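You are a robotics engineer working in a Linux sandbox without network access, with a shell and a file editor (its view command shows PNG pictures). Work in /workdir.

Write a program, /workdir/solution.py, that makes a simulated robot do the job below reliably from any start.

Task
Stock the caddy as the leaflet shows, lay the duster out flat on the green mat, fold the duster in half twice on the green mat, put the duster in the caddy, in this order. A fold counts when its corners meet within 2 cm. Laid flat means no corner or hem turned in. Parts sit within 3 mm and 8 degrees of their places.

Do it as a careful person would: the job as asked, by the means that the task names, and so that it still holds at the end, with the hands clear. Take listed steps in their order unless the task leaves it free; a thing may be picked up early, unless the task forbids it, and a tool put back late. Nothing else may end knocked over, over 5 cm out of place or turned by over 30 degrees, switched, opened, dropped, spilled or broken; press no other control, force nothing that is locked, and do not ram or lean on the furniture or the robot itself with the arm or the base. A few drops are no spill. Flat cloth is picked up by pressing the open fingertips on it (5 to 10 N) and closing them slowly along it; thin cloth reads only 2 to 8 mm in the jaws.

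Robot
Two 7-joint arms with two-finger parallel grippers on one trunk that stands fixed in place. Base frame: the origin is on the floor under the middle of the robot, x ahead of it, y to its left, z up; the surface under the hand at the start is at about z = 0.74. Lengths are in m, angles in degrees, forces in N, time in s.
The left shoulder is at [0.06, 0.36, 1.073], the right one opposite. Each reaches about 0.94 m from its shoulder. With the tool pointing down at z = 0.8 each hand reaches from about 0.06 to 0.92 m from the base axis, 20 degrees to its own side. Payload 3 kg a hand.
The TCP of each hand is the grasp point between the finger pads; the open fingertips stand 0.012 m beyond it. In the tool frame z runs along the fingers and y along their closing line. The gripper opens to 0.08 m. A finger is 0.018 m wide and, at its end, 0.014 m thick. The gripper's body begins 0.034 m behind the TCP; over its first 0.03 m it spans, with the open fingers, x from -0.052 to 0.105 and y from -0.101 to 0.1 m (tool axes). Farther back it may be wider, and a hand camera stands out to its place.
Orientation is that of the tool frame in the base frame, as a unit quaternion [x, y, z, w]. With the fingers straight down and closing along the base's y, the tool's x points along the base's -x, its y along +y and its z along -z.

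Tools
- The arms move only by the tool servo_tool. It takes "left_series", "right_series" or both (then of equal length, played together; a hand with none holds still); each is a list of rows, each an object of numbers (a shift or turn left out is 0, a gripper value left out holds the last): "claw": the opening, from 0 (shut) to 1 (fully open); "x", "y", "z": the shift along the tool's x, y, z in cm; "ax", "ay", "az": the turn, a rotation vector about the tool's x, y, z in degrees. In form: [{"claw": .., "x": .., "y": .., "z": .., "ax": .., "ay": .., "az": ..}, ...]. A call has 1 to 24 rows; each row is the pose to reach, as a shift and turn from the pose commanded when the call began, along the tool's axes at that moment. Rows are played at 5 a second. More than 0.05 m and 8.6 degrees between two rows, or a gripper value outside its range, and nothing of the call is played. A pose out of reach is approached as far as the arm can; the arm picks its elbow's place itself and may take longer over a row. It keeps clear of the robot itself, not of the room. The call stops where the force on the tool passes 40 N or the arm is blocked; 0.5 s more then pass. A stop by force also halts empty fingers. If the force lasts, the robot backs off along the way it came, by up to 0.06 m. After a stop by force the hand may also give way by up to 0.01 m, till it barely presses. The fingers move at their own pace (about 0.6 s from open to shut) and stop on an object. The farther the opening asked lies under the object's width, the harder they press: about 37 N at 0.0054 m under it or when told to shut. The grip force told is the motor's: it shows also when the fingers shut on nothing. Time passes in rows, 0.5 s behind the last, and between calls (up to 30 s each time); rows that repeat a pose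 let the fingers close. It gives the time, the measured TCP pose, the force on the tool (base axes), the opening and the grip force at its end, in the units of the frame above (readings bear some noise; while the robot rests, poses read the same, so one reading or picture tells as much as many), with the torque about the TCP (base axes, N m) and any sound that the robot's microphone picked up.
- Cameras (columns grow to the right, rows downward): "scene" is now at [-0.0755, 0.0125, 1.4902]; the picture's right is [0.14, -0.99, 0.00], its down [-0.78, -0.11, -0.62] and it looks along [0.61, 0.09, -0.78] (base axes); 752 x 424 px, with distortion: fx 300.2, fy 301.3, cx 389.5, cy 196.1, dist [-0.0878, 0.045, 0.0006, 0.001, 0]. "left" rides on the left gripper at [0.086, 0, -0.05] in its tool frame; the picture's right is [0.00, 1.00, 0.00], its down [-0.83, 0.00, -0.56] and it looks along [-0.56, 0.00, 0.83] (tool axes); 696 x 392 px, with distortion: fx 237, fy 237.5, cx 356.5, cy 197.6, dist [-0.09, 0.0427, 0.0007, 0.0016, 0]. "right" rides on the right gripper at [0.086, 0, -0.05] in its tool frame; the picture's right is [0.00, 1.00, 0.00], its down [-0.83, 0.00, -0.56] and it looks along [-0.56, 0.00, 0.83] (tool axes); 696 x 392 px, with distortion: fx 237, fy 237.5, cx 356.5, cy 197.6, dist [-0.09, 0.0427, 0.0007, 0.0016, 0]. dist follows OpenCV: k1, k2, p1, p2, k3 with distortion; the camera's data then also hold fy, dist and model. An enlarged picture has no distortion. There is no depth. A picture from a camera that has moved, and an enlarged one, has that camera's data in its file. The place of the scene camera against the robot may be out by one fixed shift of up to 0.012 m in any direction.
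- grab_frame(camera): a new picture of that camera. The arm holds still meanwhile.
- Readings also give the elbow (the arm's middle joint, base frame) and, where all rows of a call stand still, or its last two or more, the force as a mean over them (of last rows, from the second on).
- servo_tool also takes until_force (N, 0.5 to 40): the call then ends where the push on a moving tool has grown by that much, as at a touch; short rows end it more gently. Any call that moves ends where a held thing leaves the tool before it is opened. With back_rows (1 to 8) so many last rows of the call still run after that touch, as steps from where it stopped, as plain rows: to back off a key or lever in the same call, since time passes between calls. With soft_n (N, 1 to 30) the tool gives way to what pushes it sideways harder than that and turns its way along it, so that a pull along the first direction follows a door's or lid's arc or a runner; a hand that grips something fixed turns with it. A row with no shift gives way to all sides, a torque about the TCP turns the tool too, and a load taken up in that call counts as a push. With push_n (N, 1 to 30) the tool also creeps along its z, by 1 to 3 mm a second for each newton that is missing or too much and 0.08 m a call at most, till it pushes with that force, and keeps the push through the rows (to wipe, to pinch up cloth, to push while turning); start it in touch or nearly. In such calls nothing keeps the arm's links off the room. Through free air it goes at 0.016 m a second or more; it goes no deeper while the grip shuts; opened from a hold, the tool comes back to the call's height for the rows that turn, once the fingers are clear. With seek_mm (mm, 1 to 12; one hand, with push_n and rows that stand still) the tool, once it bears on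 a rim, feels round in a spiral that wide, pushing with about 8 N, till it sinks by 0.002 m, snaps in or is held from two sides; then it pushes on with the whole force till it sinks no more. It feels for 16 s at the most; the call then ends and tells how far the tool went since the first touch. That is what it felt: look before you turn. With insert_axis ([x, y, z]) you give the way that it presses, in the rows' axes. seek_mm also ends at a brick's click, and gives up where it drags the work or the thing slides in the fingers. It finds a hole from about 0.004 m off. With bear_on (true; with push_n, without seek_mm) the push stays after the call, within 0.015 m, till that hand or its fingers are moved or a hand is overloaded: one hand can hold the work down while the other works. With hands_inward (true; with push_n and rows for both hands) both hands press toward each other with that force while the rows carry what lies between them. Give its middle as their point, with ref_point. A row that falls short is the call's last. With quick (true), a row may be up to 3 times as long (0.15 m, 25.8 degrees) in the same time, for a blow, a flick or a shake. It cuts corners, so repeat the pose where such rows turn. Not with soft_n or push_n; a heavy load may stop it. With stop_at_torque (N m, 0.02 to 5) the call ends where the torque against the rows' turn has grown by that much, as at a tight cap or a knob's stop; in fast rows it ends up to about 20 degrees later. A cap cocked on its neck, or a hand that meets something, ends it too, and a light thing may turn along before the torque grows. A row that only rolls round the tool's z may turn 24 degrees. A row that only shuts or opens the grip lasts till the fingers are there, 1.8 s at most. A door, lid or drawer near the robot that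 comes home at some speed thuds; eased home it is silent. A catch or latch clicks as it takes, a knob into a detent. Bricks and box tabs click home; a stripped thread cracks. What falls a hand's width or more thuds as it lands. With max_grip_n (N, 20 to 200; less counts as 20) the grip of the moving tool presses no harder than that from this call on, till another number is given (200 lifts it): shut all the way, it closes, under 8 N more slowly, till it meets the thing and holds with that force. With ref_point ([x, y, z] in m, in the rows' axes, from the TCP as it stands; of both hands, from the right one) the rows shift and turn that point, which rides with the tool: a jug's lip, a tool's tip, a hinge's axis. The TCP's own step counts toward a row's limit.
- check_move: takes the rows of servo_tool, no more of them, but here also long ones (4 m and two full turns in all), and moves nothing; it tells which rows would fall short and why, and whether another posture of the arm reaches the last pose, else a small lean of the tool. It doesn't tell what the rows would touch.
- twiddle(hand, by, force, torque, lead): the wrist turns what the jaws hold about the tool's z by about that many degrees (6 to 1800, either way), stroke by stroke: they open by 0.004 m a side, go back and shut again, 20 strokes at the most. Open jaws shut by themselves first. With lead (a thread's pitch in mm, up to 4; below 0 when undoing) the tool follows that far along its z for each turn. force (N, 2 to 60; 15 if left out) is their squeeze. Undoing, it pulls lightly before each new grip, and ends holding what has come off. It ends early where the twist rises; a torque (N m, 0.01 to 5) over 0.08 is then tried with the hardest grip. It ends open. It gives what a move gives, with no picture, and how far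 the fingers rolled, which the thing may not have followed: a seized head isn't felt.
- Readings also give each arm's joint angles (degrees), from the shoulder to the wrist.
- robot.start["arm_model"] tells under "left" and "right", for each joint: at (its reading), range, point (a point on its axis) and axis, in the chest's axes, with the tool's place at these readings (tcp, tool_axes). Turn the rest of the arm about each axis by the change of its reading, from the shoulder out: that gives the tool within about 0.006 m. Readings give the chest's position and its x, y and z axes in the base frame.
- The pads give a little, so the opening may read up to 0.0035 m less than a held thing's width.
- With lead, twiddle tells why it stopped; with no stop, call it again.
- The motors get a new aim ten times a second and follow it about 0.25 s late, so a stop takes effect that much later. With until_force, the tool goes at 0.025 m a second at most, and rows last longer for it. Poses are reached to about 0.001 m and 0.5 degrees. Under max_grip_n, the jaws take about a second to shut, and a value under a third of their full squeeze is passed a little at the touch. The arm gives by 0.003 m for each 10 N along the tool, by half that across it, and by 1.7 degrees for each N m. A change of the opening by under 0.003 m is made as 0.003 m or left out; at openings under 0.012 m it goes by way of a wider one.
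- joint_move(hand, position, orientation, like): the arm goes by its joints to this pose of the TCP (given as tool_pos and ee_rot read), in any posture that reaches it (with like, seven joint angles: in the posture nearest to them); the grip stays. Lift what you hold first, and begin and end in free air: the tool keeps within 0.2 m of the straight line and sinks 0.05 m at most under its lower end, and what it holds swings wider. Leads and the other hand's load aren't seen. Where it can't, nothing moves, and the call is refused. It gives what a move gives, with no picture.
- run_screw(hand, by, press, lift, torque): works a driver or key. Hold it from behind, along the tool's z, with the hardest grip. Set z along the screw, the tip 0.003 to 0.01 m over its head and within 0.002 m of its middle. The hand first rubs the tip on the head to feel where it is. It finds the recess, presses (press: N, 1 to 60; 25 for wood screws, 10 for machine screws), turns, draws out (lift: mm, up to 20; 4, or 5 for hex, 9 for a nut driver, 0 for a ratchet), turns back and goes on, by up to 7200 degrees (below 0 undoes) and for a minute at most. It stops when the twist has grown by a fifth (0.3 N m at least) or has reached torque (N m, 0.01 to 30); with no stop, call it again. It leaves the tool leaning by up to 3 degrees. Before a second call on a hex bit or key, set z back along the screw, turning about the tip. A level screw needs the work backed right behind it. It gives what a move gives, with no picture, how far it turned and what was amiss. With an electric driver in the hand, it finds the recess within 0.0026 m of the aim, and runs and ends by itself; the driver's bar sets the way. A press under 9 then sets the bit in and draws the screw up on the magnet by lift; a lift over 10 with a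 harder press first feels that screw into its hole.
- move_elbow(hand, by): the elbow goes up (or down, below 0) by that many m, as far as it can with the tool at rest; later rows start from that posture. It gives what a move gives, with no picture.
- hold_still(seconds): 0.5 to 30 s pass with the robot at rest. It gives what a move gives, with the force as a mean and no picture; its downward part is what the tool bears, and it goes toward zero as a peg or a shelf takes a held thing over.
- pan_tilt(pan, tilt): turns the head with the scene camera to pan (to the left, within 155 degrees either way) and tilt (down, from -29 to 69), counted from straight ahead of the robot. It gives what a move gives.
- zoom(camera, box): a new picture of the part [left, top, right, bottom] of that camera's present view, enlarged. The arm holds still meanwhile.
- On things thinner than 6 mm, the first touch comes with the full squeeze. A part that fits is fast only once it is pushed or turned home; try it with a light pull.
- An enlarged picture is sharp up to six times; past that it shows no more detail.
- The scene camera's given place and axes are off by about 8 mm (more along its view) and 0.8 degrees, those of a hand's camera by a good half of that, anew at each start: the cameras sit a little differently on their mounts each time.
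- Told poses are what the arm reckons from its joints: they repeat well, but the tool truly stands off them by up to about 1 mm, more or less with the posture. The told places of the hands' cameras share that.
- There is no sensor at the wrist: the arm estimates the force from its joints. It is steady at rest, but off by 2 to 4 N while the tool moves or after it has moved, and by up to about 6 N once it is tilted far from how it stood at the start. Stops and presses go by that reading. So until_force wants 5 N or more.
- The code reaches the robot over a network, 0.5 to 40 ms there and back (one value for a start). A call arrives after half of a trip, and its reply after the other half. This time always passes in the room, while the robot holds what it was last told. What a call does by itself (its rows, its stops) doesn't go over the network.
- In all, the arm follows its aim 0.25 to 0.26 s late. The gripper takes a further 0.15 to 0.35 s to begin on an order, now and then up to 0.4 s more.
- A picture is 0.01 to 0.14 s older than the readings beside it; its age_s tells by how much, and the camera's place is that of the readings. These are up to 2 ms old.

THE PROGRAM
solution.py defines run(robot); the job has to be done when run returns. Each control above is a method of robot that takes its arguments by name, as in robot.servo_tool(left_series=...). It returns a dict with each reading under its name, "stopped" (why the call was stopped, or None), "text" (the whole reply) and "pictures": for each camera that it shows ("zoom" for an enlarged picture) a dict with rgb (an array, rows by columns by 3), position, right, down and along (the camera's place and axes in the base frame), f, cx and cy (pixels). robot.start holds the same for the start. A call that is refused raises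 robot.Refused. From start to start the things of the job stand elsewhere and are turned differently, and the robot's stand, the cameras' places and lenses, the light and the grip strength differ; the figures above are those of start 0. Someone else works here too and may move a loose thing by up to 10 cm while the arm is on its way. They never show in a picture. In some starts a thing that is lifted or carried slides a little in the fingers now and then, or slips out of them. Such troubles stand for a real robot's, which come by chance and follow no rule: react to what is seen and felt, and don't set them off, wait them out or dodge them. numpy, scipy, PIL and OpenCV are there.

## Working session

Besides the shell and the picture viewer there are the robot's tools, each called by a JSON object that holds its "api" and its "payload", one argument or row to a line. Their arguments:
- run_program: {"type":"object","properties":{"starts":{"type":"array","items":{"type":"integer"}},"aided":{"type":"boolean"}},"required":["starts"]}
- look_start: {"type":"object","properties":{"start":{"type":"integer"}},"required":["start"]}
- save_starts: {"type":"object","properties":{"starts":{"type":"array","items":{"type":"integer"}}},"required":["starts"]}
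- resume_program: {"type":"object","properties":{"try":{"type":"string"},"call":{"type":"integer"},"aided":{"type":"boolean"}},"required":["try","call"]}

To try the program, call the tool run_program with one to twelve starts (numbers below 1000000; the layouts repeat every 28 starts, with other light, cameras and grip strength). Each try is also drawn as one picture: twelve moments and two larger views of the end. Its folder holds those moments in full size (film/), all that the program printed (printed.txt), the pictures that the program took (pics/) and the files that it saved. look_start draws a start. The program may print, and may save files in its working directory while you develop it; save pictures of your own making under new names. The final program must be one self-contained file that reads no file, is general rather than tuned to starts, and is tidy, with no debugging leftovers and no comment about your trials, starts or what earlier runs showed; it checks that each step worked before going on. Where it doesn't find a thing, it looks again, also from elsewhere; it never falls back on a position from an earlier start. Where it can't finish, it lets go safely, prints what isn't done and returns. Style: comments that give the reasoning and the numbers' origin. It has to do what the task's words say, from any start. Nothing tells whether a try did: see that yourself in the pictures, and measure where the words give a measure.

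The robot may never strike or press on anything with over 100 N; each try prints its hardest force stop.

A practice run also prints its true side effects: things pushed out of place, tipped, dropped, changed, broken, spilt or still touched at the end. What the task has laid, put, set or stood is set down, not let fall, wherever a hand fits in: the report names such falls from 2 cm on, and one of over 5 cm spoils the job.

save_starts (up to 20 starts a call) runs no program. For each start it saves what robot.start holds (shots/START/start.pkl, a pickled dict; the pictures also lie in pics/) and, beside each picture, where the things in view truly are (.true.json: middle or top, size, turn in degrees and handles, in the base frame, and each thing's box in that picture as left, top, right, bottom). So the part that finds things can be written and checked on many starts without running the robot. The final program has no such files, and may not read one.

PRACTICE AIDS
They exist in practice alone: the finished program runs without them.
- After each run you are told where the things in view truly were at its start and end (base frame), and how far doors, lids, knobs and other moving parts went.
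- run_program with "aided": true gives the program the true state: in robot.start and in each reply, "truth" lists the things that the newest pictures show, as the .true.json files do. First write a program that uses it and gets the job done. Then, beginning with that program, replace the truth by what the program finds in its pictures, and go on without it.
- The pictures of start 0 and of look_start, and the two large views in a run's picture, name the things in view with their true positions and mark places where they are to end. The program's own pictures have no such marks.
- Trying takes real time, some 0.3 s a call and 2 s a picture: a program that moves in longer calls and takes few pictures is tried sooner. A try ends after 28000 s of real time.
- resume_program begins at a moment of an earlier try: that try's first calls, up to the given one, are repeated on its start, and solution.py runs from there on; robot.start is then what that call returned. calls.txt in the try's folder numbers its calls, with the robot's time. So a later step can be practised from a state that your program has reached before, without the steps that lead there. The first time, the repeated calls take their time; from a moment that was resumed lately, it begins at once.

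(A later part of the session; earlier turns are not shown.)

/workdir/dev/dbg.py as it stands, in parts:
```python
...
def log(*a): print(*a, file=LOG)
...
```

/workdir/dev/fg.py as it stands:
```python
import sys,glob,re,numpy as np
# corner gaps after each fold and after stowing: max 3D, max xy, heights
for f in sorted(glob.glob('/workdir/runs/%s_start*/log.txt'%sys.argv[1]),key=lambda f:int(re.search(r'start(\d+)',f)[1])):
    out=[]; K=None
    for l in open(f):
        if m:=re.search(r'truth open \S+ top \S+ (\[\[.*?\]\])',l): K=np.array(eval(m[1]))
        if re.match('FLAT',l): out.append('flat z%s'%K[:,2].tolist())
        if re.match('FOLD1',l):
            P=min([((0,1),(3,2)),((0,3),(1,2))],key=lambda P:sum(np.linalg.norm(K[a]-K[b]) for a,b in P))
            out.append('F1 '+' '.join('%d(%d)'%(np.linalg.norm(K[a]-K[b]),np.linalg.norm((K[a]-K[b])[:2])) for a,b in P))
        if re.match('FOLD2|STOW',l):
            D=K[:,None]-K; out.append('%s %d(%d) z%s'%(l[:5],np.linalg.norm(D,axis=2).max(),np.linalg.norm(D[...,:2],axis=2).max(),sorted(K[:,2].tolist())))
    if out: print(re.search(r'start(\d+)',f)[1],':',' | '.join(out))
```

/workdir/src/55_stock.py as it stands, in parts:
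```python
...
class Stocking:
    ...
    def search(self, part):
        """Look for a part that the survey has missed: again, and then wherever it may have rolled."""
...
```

```bash
cd /workdir; cat dev/zv.py | head -30; python3 dev/fg.py 067; python3 dev/zv.py 150 0:13 067_start14 067_start15 067_start4 067_start7; ls runs/067_start14 | head -30
```

```text
exec(open('/workdir/dev/offline.py').read())
# enlarged top views (with true corners) of the LOOKs of some runs: zv.py size first:last run...
W=int(sys.argv[1]); sl=slice(*[int(x) if x else None for x in sys.argv[2].split(':')]); ims=[]; rows=[]
for run in sys.argv[3:]:
    V=[d for d in load(run) if 'held' in d][sl]; row=[]
    for d in V:
        t=[t for t in d['truth'] or [] if t['name']=='duster']; v=mkview(d)
        K=(np.array(t[0]['own_corners'])-d['origin'])@d['axes']; c=(np.array(t[0].get('middle') or t[0].get('center') or t[0].get('centre'))-d['origin'])@d['axes']; h=0.17 if t[0]['lies_open']>0.33 else 0.11
        im=bgr(v.colours(level_grid(c[:2],h,0.006,2*h/W))[0][::-1,::-1])[:W,:W].copy()
        for i,k in enumerate(K): 
            u=(int((h-(k[1]-c[1]))/(2*h)*W),int((h-(k[0]-c[0]))/(2*h)*W)); cv2.circle(im,u,2,(255,0,0),-1); cv2.putText(im,str(i),(u[0]+3,u[1]-3),0,.35,(255,0,0),1)
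        g=sorted(int(1000*length(K[i]-K[j])) for i in range(4) for j in range(i))
        row.append(label(im,'%s %.2f %s'%(run[9:],t[0]['lies_open'],g[:2] if t[0]['lies_open']>0.33 else g[-1])))
    rows.append(row)
n=max(map(len,rows)); per=max(1,1700//(W*n))
sheet([r[i] if i<len(r) else np.zeros((W,W,3),np.uint8) for r in rows for i in range(n)],n*per)
0 : flat z[7, 3, 3, 3] | F1 6(4) 3(3) | FOLD2 78(76) z[3, 3, 9, 27] | STOWE 22(12) z[7, 8, 19, 29]
1 : flat z[17, 8, 3, 3] | F1 11(9) 10(6) | FOLD2 26(17) z[11, 18, 25, 31] | STOWE 13(6) z[11, 16, 19, 24]
5 : flat z[4, 3, 4, 3] | F1 8(8) 12(12) | FOLD2 14(13) z[7, 7, 12, 14] | STOWE 20(20) z[11, 11, 14, 15]
9 : flat z[13, 7, 12, 9] | F1 16(5) 10(3) | FOLD2 22(20) z[3, 5, 14, 18] | STOWE 22(18) z[7, 7, 19, 22]
11 : flat z[3, 13, 3, 16] | F1 11(11) 16(8) | FOLD2 22(9) z[3, 7, 8, 23] | STOWE 29(27) z[9, 10, 21, 22]
20 : flat z[13, 19, 3, 3] | F1 23(4) 3(2) | FOLD2 34(27) z[3, 4, 4, 24] | STOWE 33(27) z[7, 7, 8, 27]
23 : flat z[3, 3, 3, 3] | F1 3(3) 17(17) | FOLD2 14(14) z[3, 4, 6, 7] | STOWE 20(20) z[7, 7, 8, 11]
c01.jpg
c02.jpg
c03.jpg
c04.jpg
c05.jpg
c06.jpg
c07.jpg
c08.jpg
c09.jpg
c10.jpg
c11.jpg
c12.jpg
c13.jpg
c14.jpg
c15.jpg
c16.jpg
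c17.jpg
calls.txt
film
film.png
log.txt
pics
printed.txt
setup.pkl
solution.py
t01.jpg
t02.jpg
t03.jpg
t04.jpg
t05.jpg
```

View /workdir/view/m.png

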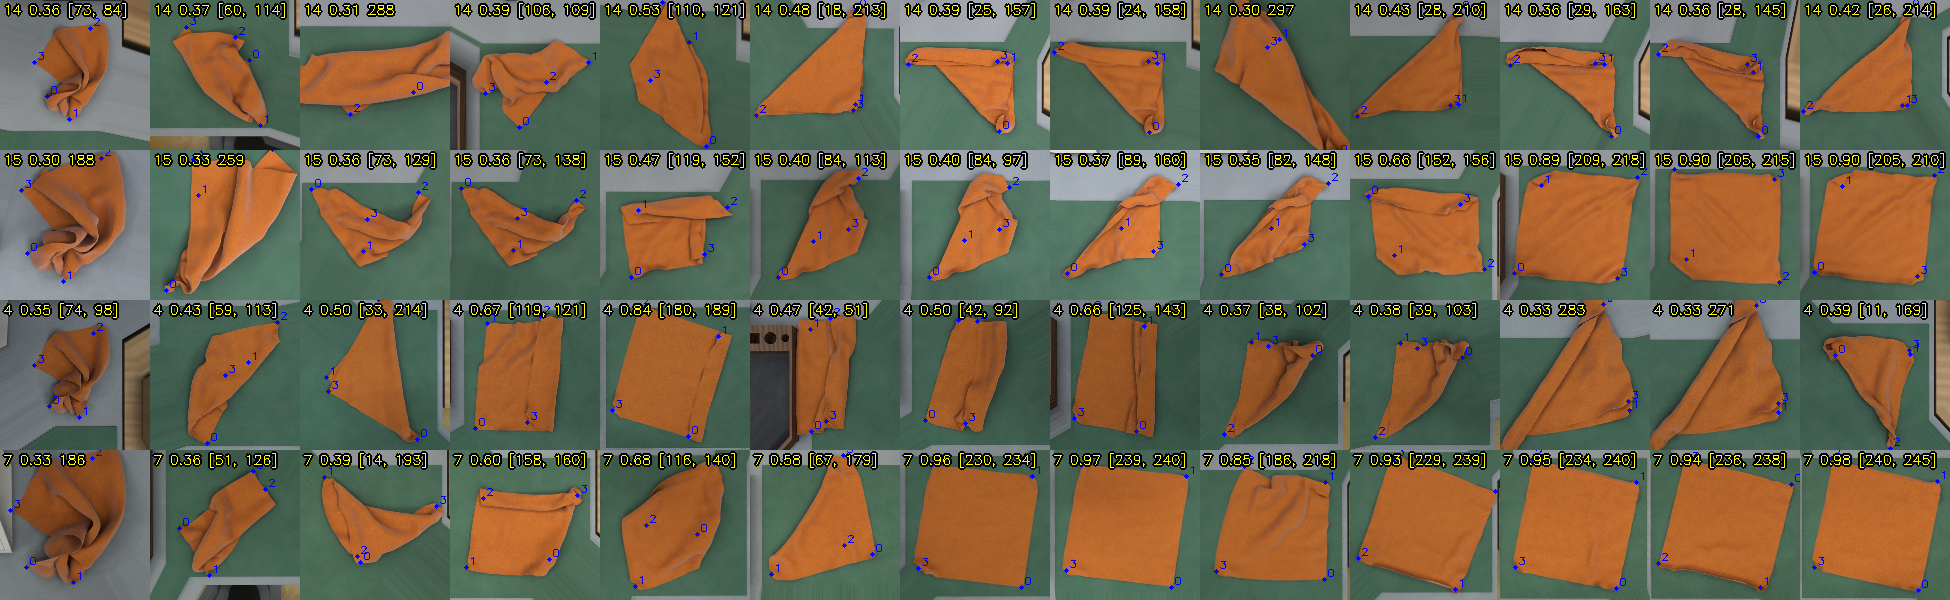

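```bash
cd /workdir; python3 dev/zv.py 420 -4: 067_start15; grep -n "LOOK\|truth" runs/067_start15/log.txt | tail -8 | cut -c1-220; grep -n "LOOK\|truth" runs/067_start4/log.txt | sed -n 7,12p | cut -c1-220;  grep -n "LOOK\|truth" runs/067_start14/log.txt | sed -n 11,14p | cut -c1-220
```

```text
82: 575.0 call 239 LOOK area 0.704 mid [ 39. -20.] sides [179. 254. 198. 226.] short [ 5.  5. 13. 19.] real 1107
83:        truth open 0.66 top 0.041 [[117, 110, 41], [-18, 52, 2], [-50, -153, 11], [98, -100, 5]] gaps [152, 313, 207, 213, 190, 156]
92: 630.9 call 264 LOOK area 0.946 mid [18. 41.] sides [246. 244. 241. 251.] short [16.  2. 23.  4.] real 1211
93:        truth open 0.89 top 0.018 [[-89, 178, 12], [111, 114, 18], [129, -103, 5], [-98, -56, 3]] gaps [209, 354, 218, 234, 270, 231]
101: 681.7 call 289 LOOK area 0.957 mid [26.  7.] sides [254. 252. 235. 245.] short [ 4. 11.  3. 26.] real 1311
102:        truth open 0.9 top 0.015 [[155, 123, 6], [-48, 95, 3], [-101, -114, 9], [133, -104, 13]] gaps [205, 348, 215, 228, 268, 233]
111: 752.1 call 318 LOOK area 0.954 mid [20. 19.] sides [251. 238. 240. 255.] short [15.  1. 22.  4.] real 1418
112:        truth open 0.9 top 0.016 [[-83, 157, 14], [112, 92, 4], [136, -117, 8], [-92, -78, 3]] gaps [205, 350, 210, 235, 266, 232]
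54: 270.1 call 118 LOOK area 0.706 mid [10. 43.] sides [261. 176. 238. 187.] short [ 2.  6.  1. 10.] real 474
55:        truth open 0.67 top 0.018 [[-110, 143, 8], [129, 116, 3], [145, -5, 3], [-96, 24, 6]] gaps [240, 294, 121, 119, 242, 242]
66: 336.5 call 145 LOOK area 0.879 mid [ 9. 22.] sides [250. 221. 256. 214.] short [ 4.  1.  3. 10.] real 598
67:        truth open 0.84 top 0.015 [[-135, -19, 11], [91, -87, 4], [161, 89, 10], [-77, 152, 8]] gaps [235, 314, 189, 180, 291, 245]
81: 411.6 call 174 LOOK area 0.502 mid [ 38. 145.] sides [257. 132. 262. 122.] short [ 3.  9.  2. 19.] real 731
82:        truth open 0.47 top 0.028 [[-96, 168, 3], [136, 172, 10], [160, 127, 15], [-73, 135, 17]] gaps [232, 259, 51, 42, 212, 233]
52: 363.3 call 159 LOOK area 0.500 mid [ 50. -15.] sides [191. 365. 209.  81.] short [ 8. 15. 12.  5.] real 703
53:        truth open 0.48 top 0.027 [[197, -86, 27], [-16, -84, 7], [-42, 139, 8], [-30, -80, 18]] gaps [213, 328, 224, 227, 18, 219]
62: 421.7 call 185 LOOK area 0.392 mid [ 73. -36.] sides [194. 100. 128. 314.] short [40.  3. 19.  2.] real 829
63:        truth open 0.39 top 0.035 [[-47, -88, 2], [108, -106, 25], [105, 118, 20], [112, -83, 35]] gaps [157, 256, 224, 162, 25, 201]
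```

View /workdir/view/m.png

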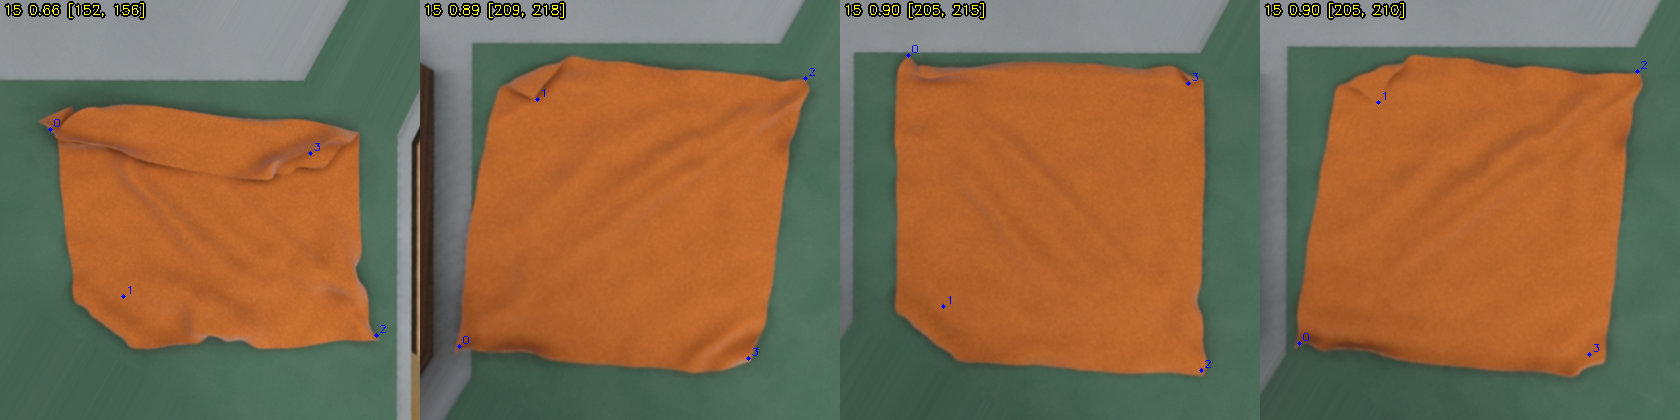

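```bash
cd /workdir; cat dev/fg.py; cat > dev/fo.py <<'E'
import sys,re,glob,numpy as np
# offsets of the corner stack in the frame of the creases (u: crease 1 faces, v: crease 2 faces), by layer
for f in sorted(glob.glob('/workdir/runs/%s_start*/log.txt'%sys.argv[1]),key=lambda s:int(re.search(r'start(\d+)',s)[1])):
    K=None; st={}; cr={}; side={}
    for l in open(f):
        m=re.search(r'truth open .*?(\[\[.*?\]\])',l)
        if m: K=np.array(eval(m[1]),float)
        m=re.search(r'LOOK area ([\d.]+).*sides \[(.*?)\]',l)
        if m: S=m[2]
        m=re.match(r'(FLAT|FOLD1|FOLD2|STOWED) \d+ ?(\[.*\])?',l)
        if m:
            st[m[1]]=K; side[m[1]]=S
            if m[2]: cr[m[1]]=np.array([float(x) for x in m[2].strip('[]').split()])
    if 'FOLD2' not in st: continue
    u,v=cr['FOLD1'],cr['FOLD2']; F=st['FLAT'][:,:2]-st['FLAT'][:,:2].mean(0)
    # layer: 0 bottom. ahead half (along u) ends underneath in fold 1; the half on the side v goes on top in fold 2
    lay=[(3 if p@u>0 else 2) if p@v>0 else (0 if p@u>0 else 1) for p in F]
    o=np.argsort(lay); out=re.search(r'start(\d+)',f)[1].rjust(3)
    A=st['FOLD1'][o]; out+=' F1 '+' '.join('(%d,%d)'%((A[i]-A[j])[:2]@u,(A[i]-A[j])[:2]@v) for i,j in((1,0),(2,3)))
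    A=st['FOLD2'][o]; out+=' | F2 '+' '.join('(%d,%d,z%d)'%((a-A[0])[:2]@u,(a-A[0])[:2]@v,a[2]) for a in A)+' S['+' '.join(side['FOLD2'].replace('.','').split())+']'
    if 'STOWED' in st:
        A=st['STOWED'][o]; out+=' | St(x,y) '+' '.join('(%d,%d,z%d)'%(*(a-A[0])[:2],a[2]) for a in A[1:])+' u%s v%s'%(u.round().astype(int),v.round().astype(int))
    print(out)
E
python3 dev/fo.py 067
```

```text
import sys,glob,re,numpy as np
# corner gaps after each fold and after stowing: max 3D, max xy, heights
for f in sorted(glob.glob('/workdir/runs/%s_start*/log.txt'%sys.argv[1]),key=lambda f:int(re.search(r'start(\d+)',f)[1])):
    out=[]; K=None
    for l in open(f):
        if m:=re.search(r'truth open \S+ top \S+ (\[\[.*?\]\])',l): K=np.array(eval(m[1]))
        if re.match('FLAT',l): out.append('flat z%s'%K[:,2].tolist())
        if re.match('FOLD1',l):
            P=min([((0,1),(3,2)),((0,3),(1,2))],key=lambda P:sum(np.linalg.norm(K[a]-K[b]) for a,b in P))
            out.append('F1 '+' '.join('%d(%d)'%(np.linalg.norm(K[a]-K[b]),np.linalg.norm((K[a]-K[b])[:2])) for a,b in P))
        if re.match('FOLD2|STOW',l):
            D=K[:,None]-K; out.append('%s %d(%d) z%s'%(l[:5],np.linalg.norm(D,axis=2).max(),np.linalg.norm(D[...,:2],axis=2).max(),sorted(K[:,2].tolist())))
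    if out: print(re.search(r'start(\d+)',f)[1],':',' | '.join(out))
  0 F1 (-3,1) (-4,0) | F2 (0,0,z3) (-1,0,z3) (-3,-10,z27) (9,65,z9) S[137 107 128 143] | St(x,y) (0,5,z8) (-6,-6,z19) (3,-2,z29) u[1 0] v[0 1]
  1 F1 (8,4) (0,-6) | F2 (0,0,z11) (8,4,z18) (6,2,z25) (5,15,z31) S[127 128 130 130] | St(x,y) (1,6,z16) (3,0,z19) (3,3,z24) u[1 0] v[0 1]
  5 F1 (-11,4) (-7,-3) | F2 (0,0,z7) (-7,4,z7) (-5,-7,z14) (1,-5,z12) S[126 128 132 130] | St(x,y) (-4,2,z11) (-4,0,z15) (-8,19,z14) u[1 0] v[0 1]
  9 F1 (-1,2) (4,1) | F2 (0,0,z3) (0,3,z5) (11,-13,z14) (5,-7,z18) S[127 130 134 127] | St(x,y) (-1,3,z7) (9,-12,z19) (10,-10,z22) u[1 0] v[0 1]
 11 F1 (-10,3) (-1,-8) | F2 (0,0,z3) (-3,1,z7) (0,4,z8) (2,9,z23) S[127 127 131 127] | St(x,y) (-12,24,z9) (-11,25,z10) (-3,13,z22) u[1 0] v[0 1]
 20 F1 (-2,-1) (2,-3) | F2 (0,0,z3) (-2,-1,z4) (1,-2,z4) (13,20,z24) S[129 130 129 126] | St(x,y) (1,-2,z7) (-2,1,z8) (-14,21,z27) u[-1  0] v[0 1]
 23 F1 (-3,0) (-17,3) | F2 (0,0,z3) (0,2,z4) (0,-7,z7) (11,0,z6) S[126 127 136 130] | St(x,y) (1,4,z7) (11,6,z11) (-7,-4,z8) u[-1  0] v[0 1]
```

```bash
cd /workdir; grep -h -B1 -A1 "call.*servo_tool" runs/070*/log.txt | cut -c1-260 | head -20; echo; grep -h "call.*servo_tool" runs/067*/log.txt | sed 's/.*| //' | cut -c1-60 | sed 's/[0-9.-]\+/N/g' | sort | uniq -c | sort -rn | head; grep -h -A1 "passed 40\|40 N" runs/067*/log.txt | cut -c1-250 | head -20; grep -h "pinch " runs/067*/log.txt | awk '{print $2,$3,$5,$7,$9,$10,$11,$12}' | awk 'NR%6==0' | head -30
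```

```text
      after 0.016 open 0.99 top 0.011 [[-95, 147, 11], [153, 107, 4], [111, -142, 3], [-136, -92, 3]] gaps [250, 354, 252, 242, 350, 252]
   call 49 servo_tool | stopped in row 4 (left hand): the force on the tool passed its limit at 40 N (the readings are from after the stop); the commanded pose is now the mea [('left', [-124.0, -84.0, 16.0], [-0.0, -0.0, 2.0])]
   call 50 servo_tool | stopped in row 3 (left hand): the force on the tool passed its limit at 40 N (the readings are from after the stop); the commanded pose is now the mea [('left', [-124.0, -84.0, 16.0], [-1.0, -1.0, 4.0])]
      closed 12.4 open 0.99 top 0.016 [[-95, 147, 11], [153, 107, 4], [112, -142, 3], [-128, -87, 5]] gaps [250, 354, 252, 236, 341, 246]
   call 53 servo_tool | stopped in row 3 (left hand): the force on the tool passed its limit at 40 N (the readings are from after the stop); the commanded pose is now the mea [('left', [-124.0, -84.0, 16.0], [0.0, -0.0, 3.0])]
      after 0.024 open 0.99 top 0.011 [[-95, 147, 11], [153, 107, 4], [112, -142, 3], [-135, -93, 3]] gaps [250, 354, 252, 243, 350, 251]

     52 left hand out of reach, approached as far as the arm can: ro
     14 stopped in row N (left hand): the force on the tool changed 
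      7 stopped in row N (right hand): the force on the tool changed
      7 stopped in row N (left hand): the force on the tool passed i
      7 stopped in row N (left hand): the force on the tool changed
      4 stopped in row N (right hand): the force on the tool change
      3 stopped in row N (right hand): the force on the tool passed 
      2 stopped in row N (right hand): the held thing left the tool;
      2 stopped in row N (right hand): the held thing left the tool
      2 stopped in row N (left hand): the force on the tool passed 
   call 86 servo_tool | stopped in row 3 (left hand): the force on the tool passed its limit at 40 N (the readings are from after the stop); the commanded pose is now the mea [('left', [-127.0, 74.0, 15.0], [-1.0, -1.0, -0.0])]
        pinch left True w 2.0 z 15.3 F [-1. -1. -0.] open 31
--
   call 172 servo_tool | stopped in row 3 (right hand): the force on the tool passed its limit at 40 N (the readings are from after the stop); the commanded pose is now the me [('right', [-3.0, -98.0, 16.0], [-1.0, 2.0, 1.0])]
        pinch right True w 1.8 z 15.8 F [-1.  2.  1.] open 44
--
   call 185 servo_tool | stopped in row 4 (right hand): the force on the tool passed its limit at 40 N (the readings are from after the stop); the commanded pose is now the me [('right', [-13.0, -95.0, 16.0], [0.0, -0.0, 1.0])]
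        pinch right True w 1.8 z 16.0 F [ 1. -0.  1.] open 44
--
   call 191 servo_tool | stopped in row 4 (left hand): the force on the tool passed its limit at 40 N (the readings are from after the stop); the commanded pose is now the mea [('left', [28.0, 111.0, 15.0], [1.0, 0.0, 3.0])]
        pinch left True w 2.0 z 15.3 F [1. 0. 1.] open 44
--
   call 274 servo_tool | stopped in row 2 (left hand): the force on the tool passed its limit at 40 N (the readings are from after the stop); the commanded pose is now the mea [('right', [-101.0, -30.0, 19.0], [1.0, 0.0, -3.0])]
        pinch right True w 1.5 z 19.6 F [ 0. -1. -1.] open 33
--
   call 183 servo_tool | stopped in row 14 (left hand): the force on the tool passed its limit at 40 N (the readings are from after the stop); the commanded pose is now the me [('left', [-52.0, 103.0, 16.0], [-1.0, -1.0, 3.0])]
        pinch left True w 2.0 z 15.2 F [ 0. -2.  2.] open 33
--
   call 112 servo_tool | stopped in row 14 (left hand): the force on the tool passed its limit at 40 N (the readings are from after the stop); the commanded pose is now the me [('left', [-51.0, 82.0, 17.0], [1.0, 0.0, 2.0])]
        pinch left True w 1.6 z 15.5 F [-1. -0.  5.] open 31
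right True 1.3 15.6 [-2. -3. 6.] open
right True 2.7 15.8 [-1. -0. 6.] open
left True 1.8 15.7 [0. 0. 3.] open
left True 1.8 15.1 [-1. -2. 2.] open
right True 1.5 15.4 [-2. 2. 6.] open
left True 2.5 15.4 [ 0. 2. 10.]
right True 1.4 15.3 [0. 0. 1.] open
left False 0.0 16.0 [ 1. -1. 5.]
right True 2.6 16.1 [1. 1. 3.] open
left True 2.3 16.6 [ 3. -1. 5.]
right True 2.1 16.0 [-3. 0. 5.] open
right True 1.5 15.6 [-1. 1. 3.] open
left True 2.0 14.1 [-0. 1. 5.] open
right True 1.6 15.4 [-0. -0. 3.] open
right True 7.8 16.1 [-2. 1. 6.] open
left True 6.8 15.7 [-2. 0. 6.] open
left True 1.4 15.6 [-0. 1. 5.] open
right True 1.8 15.4 [-0. -1. 6.] open
right True 1.5 15.5 [ 3. -1. 3.]
left True 2.3 15.4 [-0. 1. 1.] open
right True 1.8 14.7 [ 0. -1. 5.]
left True 1.7 14.9 [-0. -1. 2.] open
left True 1.7 14.9 [0. 1. 2.] open
left False 0.0 15.4 [-0. -1. 1.] open
right True 1.2 15.6 [-0. 1. 3.] open
right True 2.0 14.5 [-1. 1. 4.] open
right True 2.0 15.4 [-1. -1. 2.] open
right True 2.0 15.0 [-3. 0. 4.] open
right True 7.8 15.9 [-1. 1. 4.] open
left True 1.5 15.7 [-9. 8. 31.] open
```

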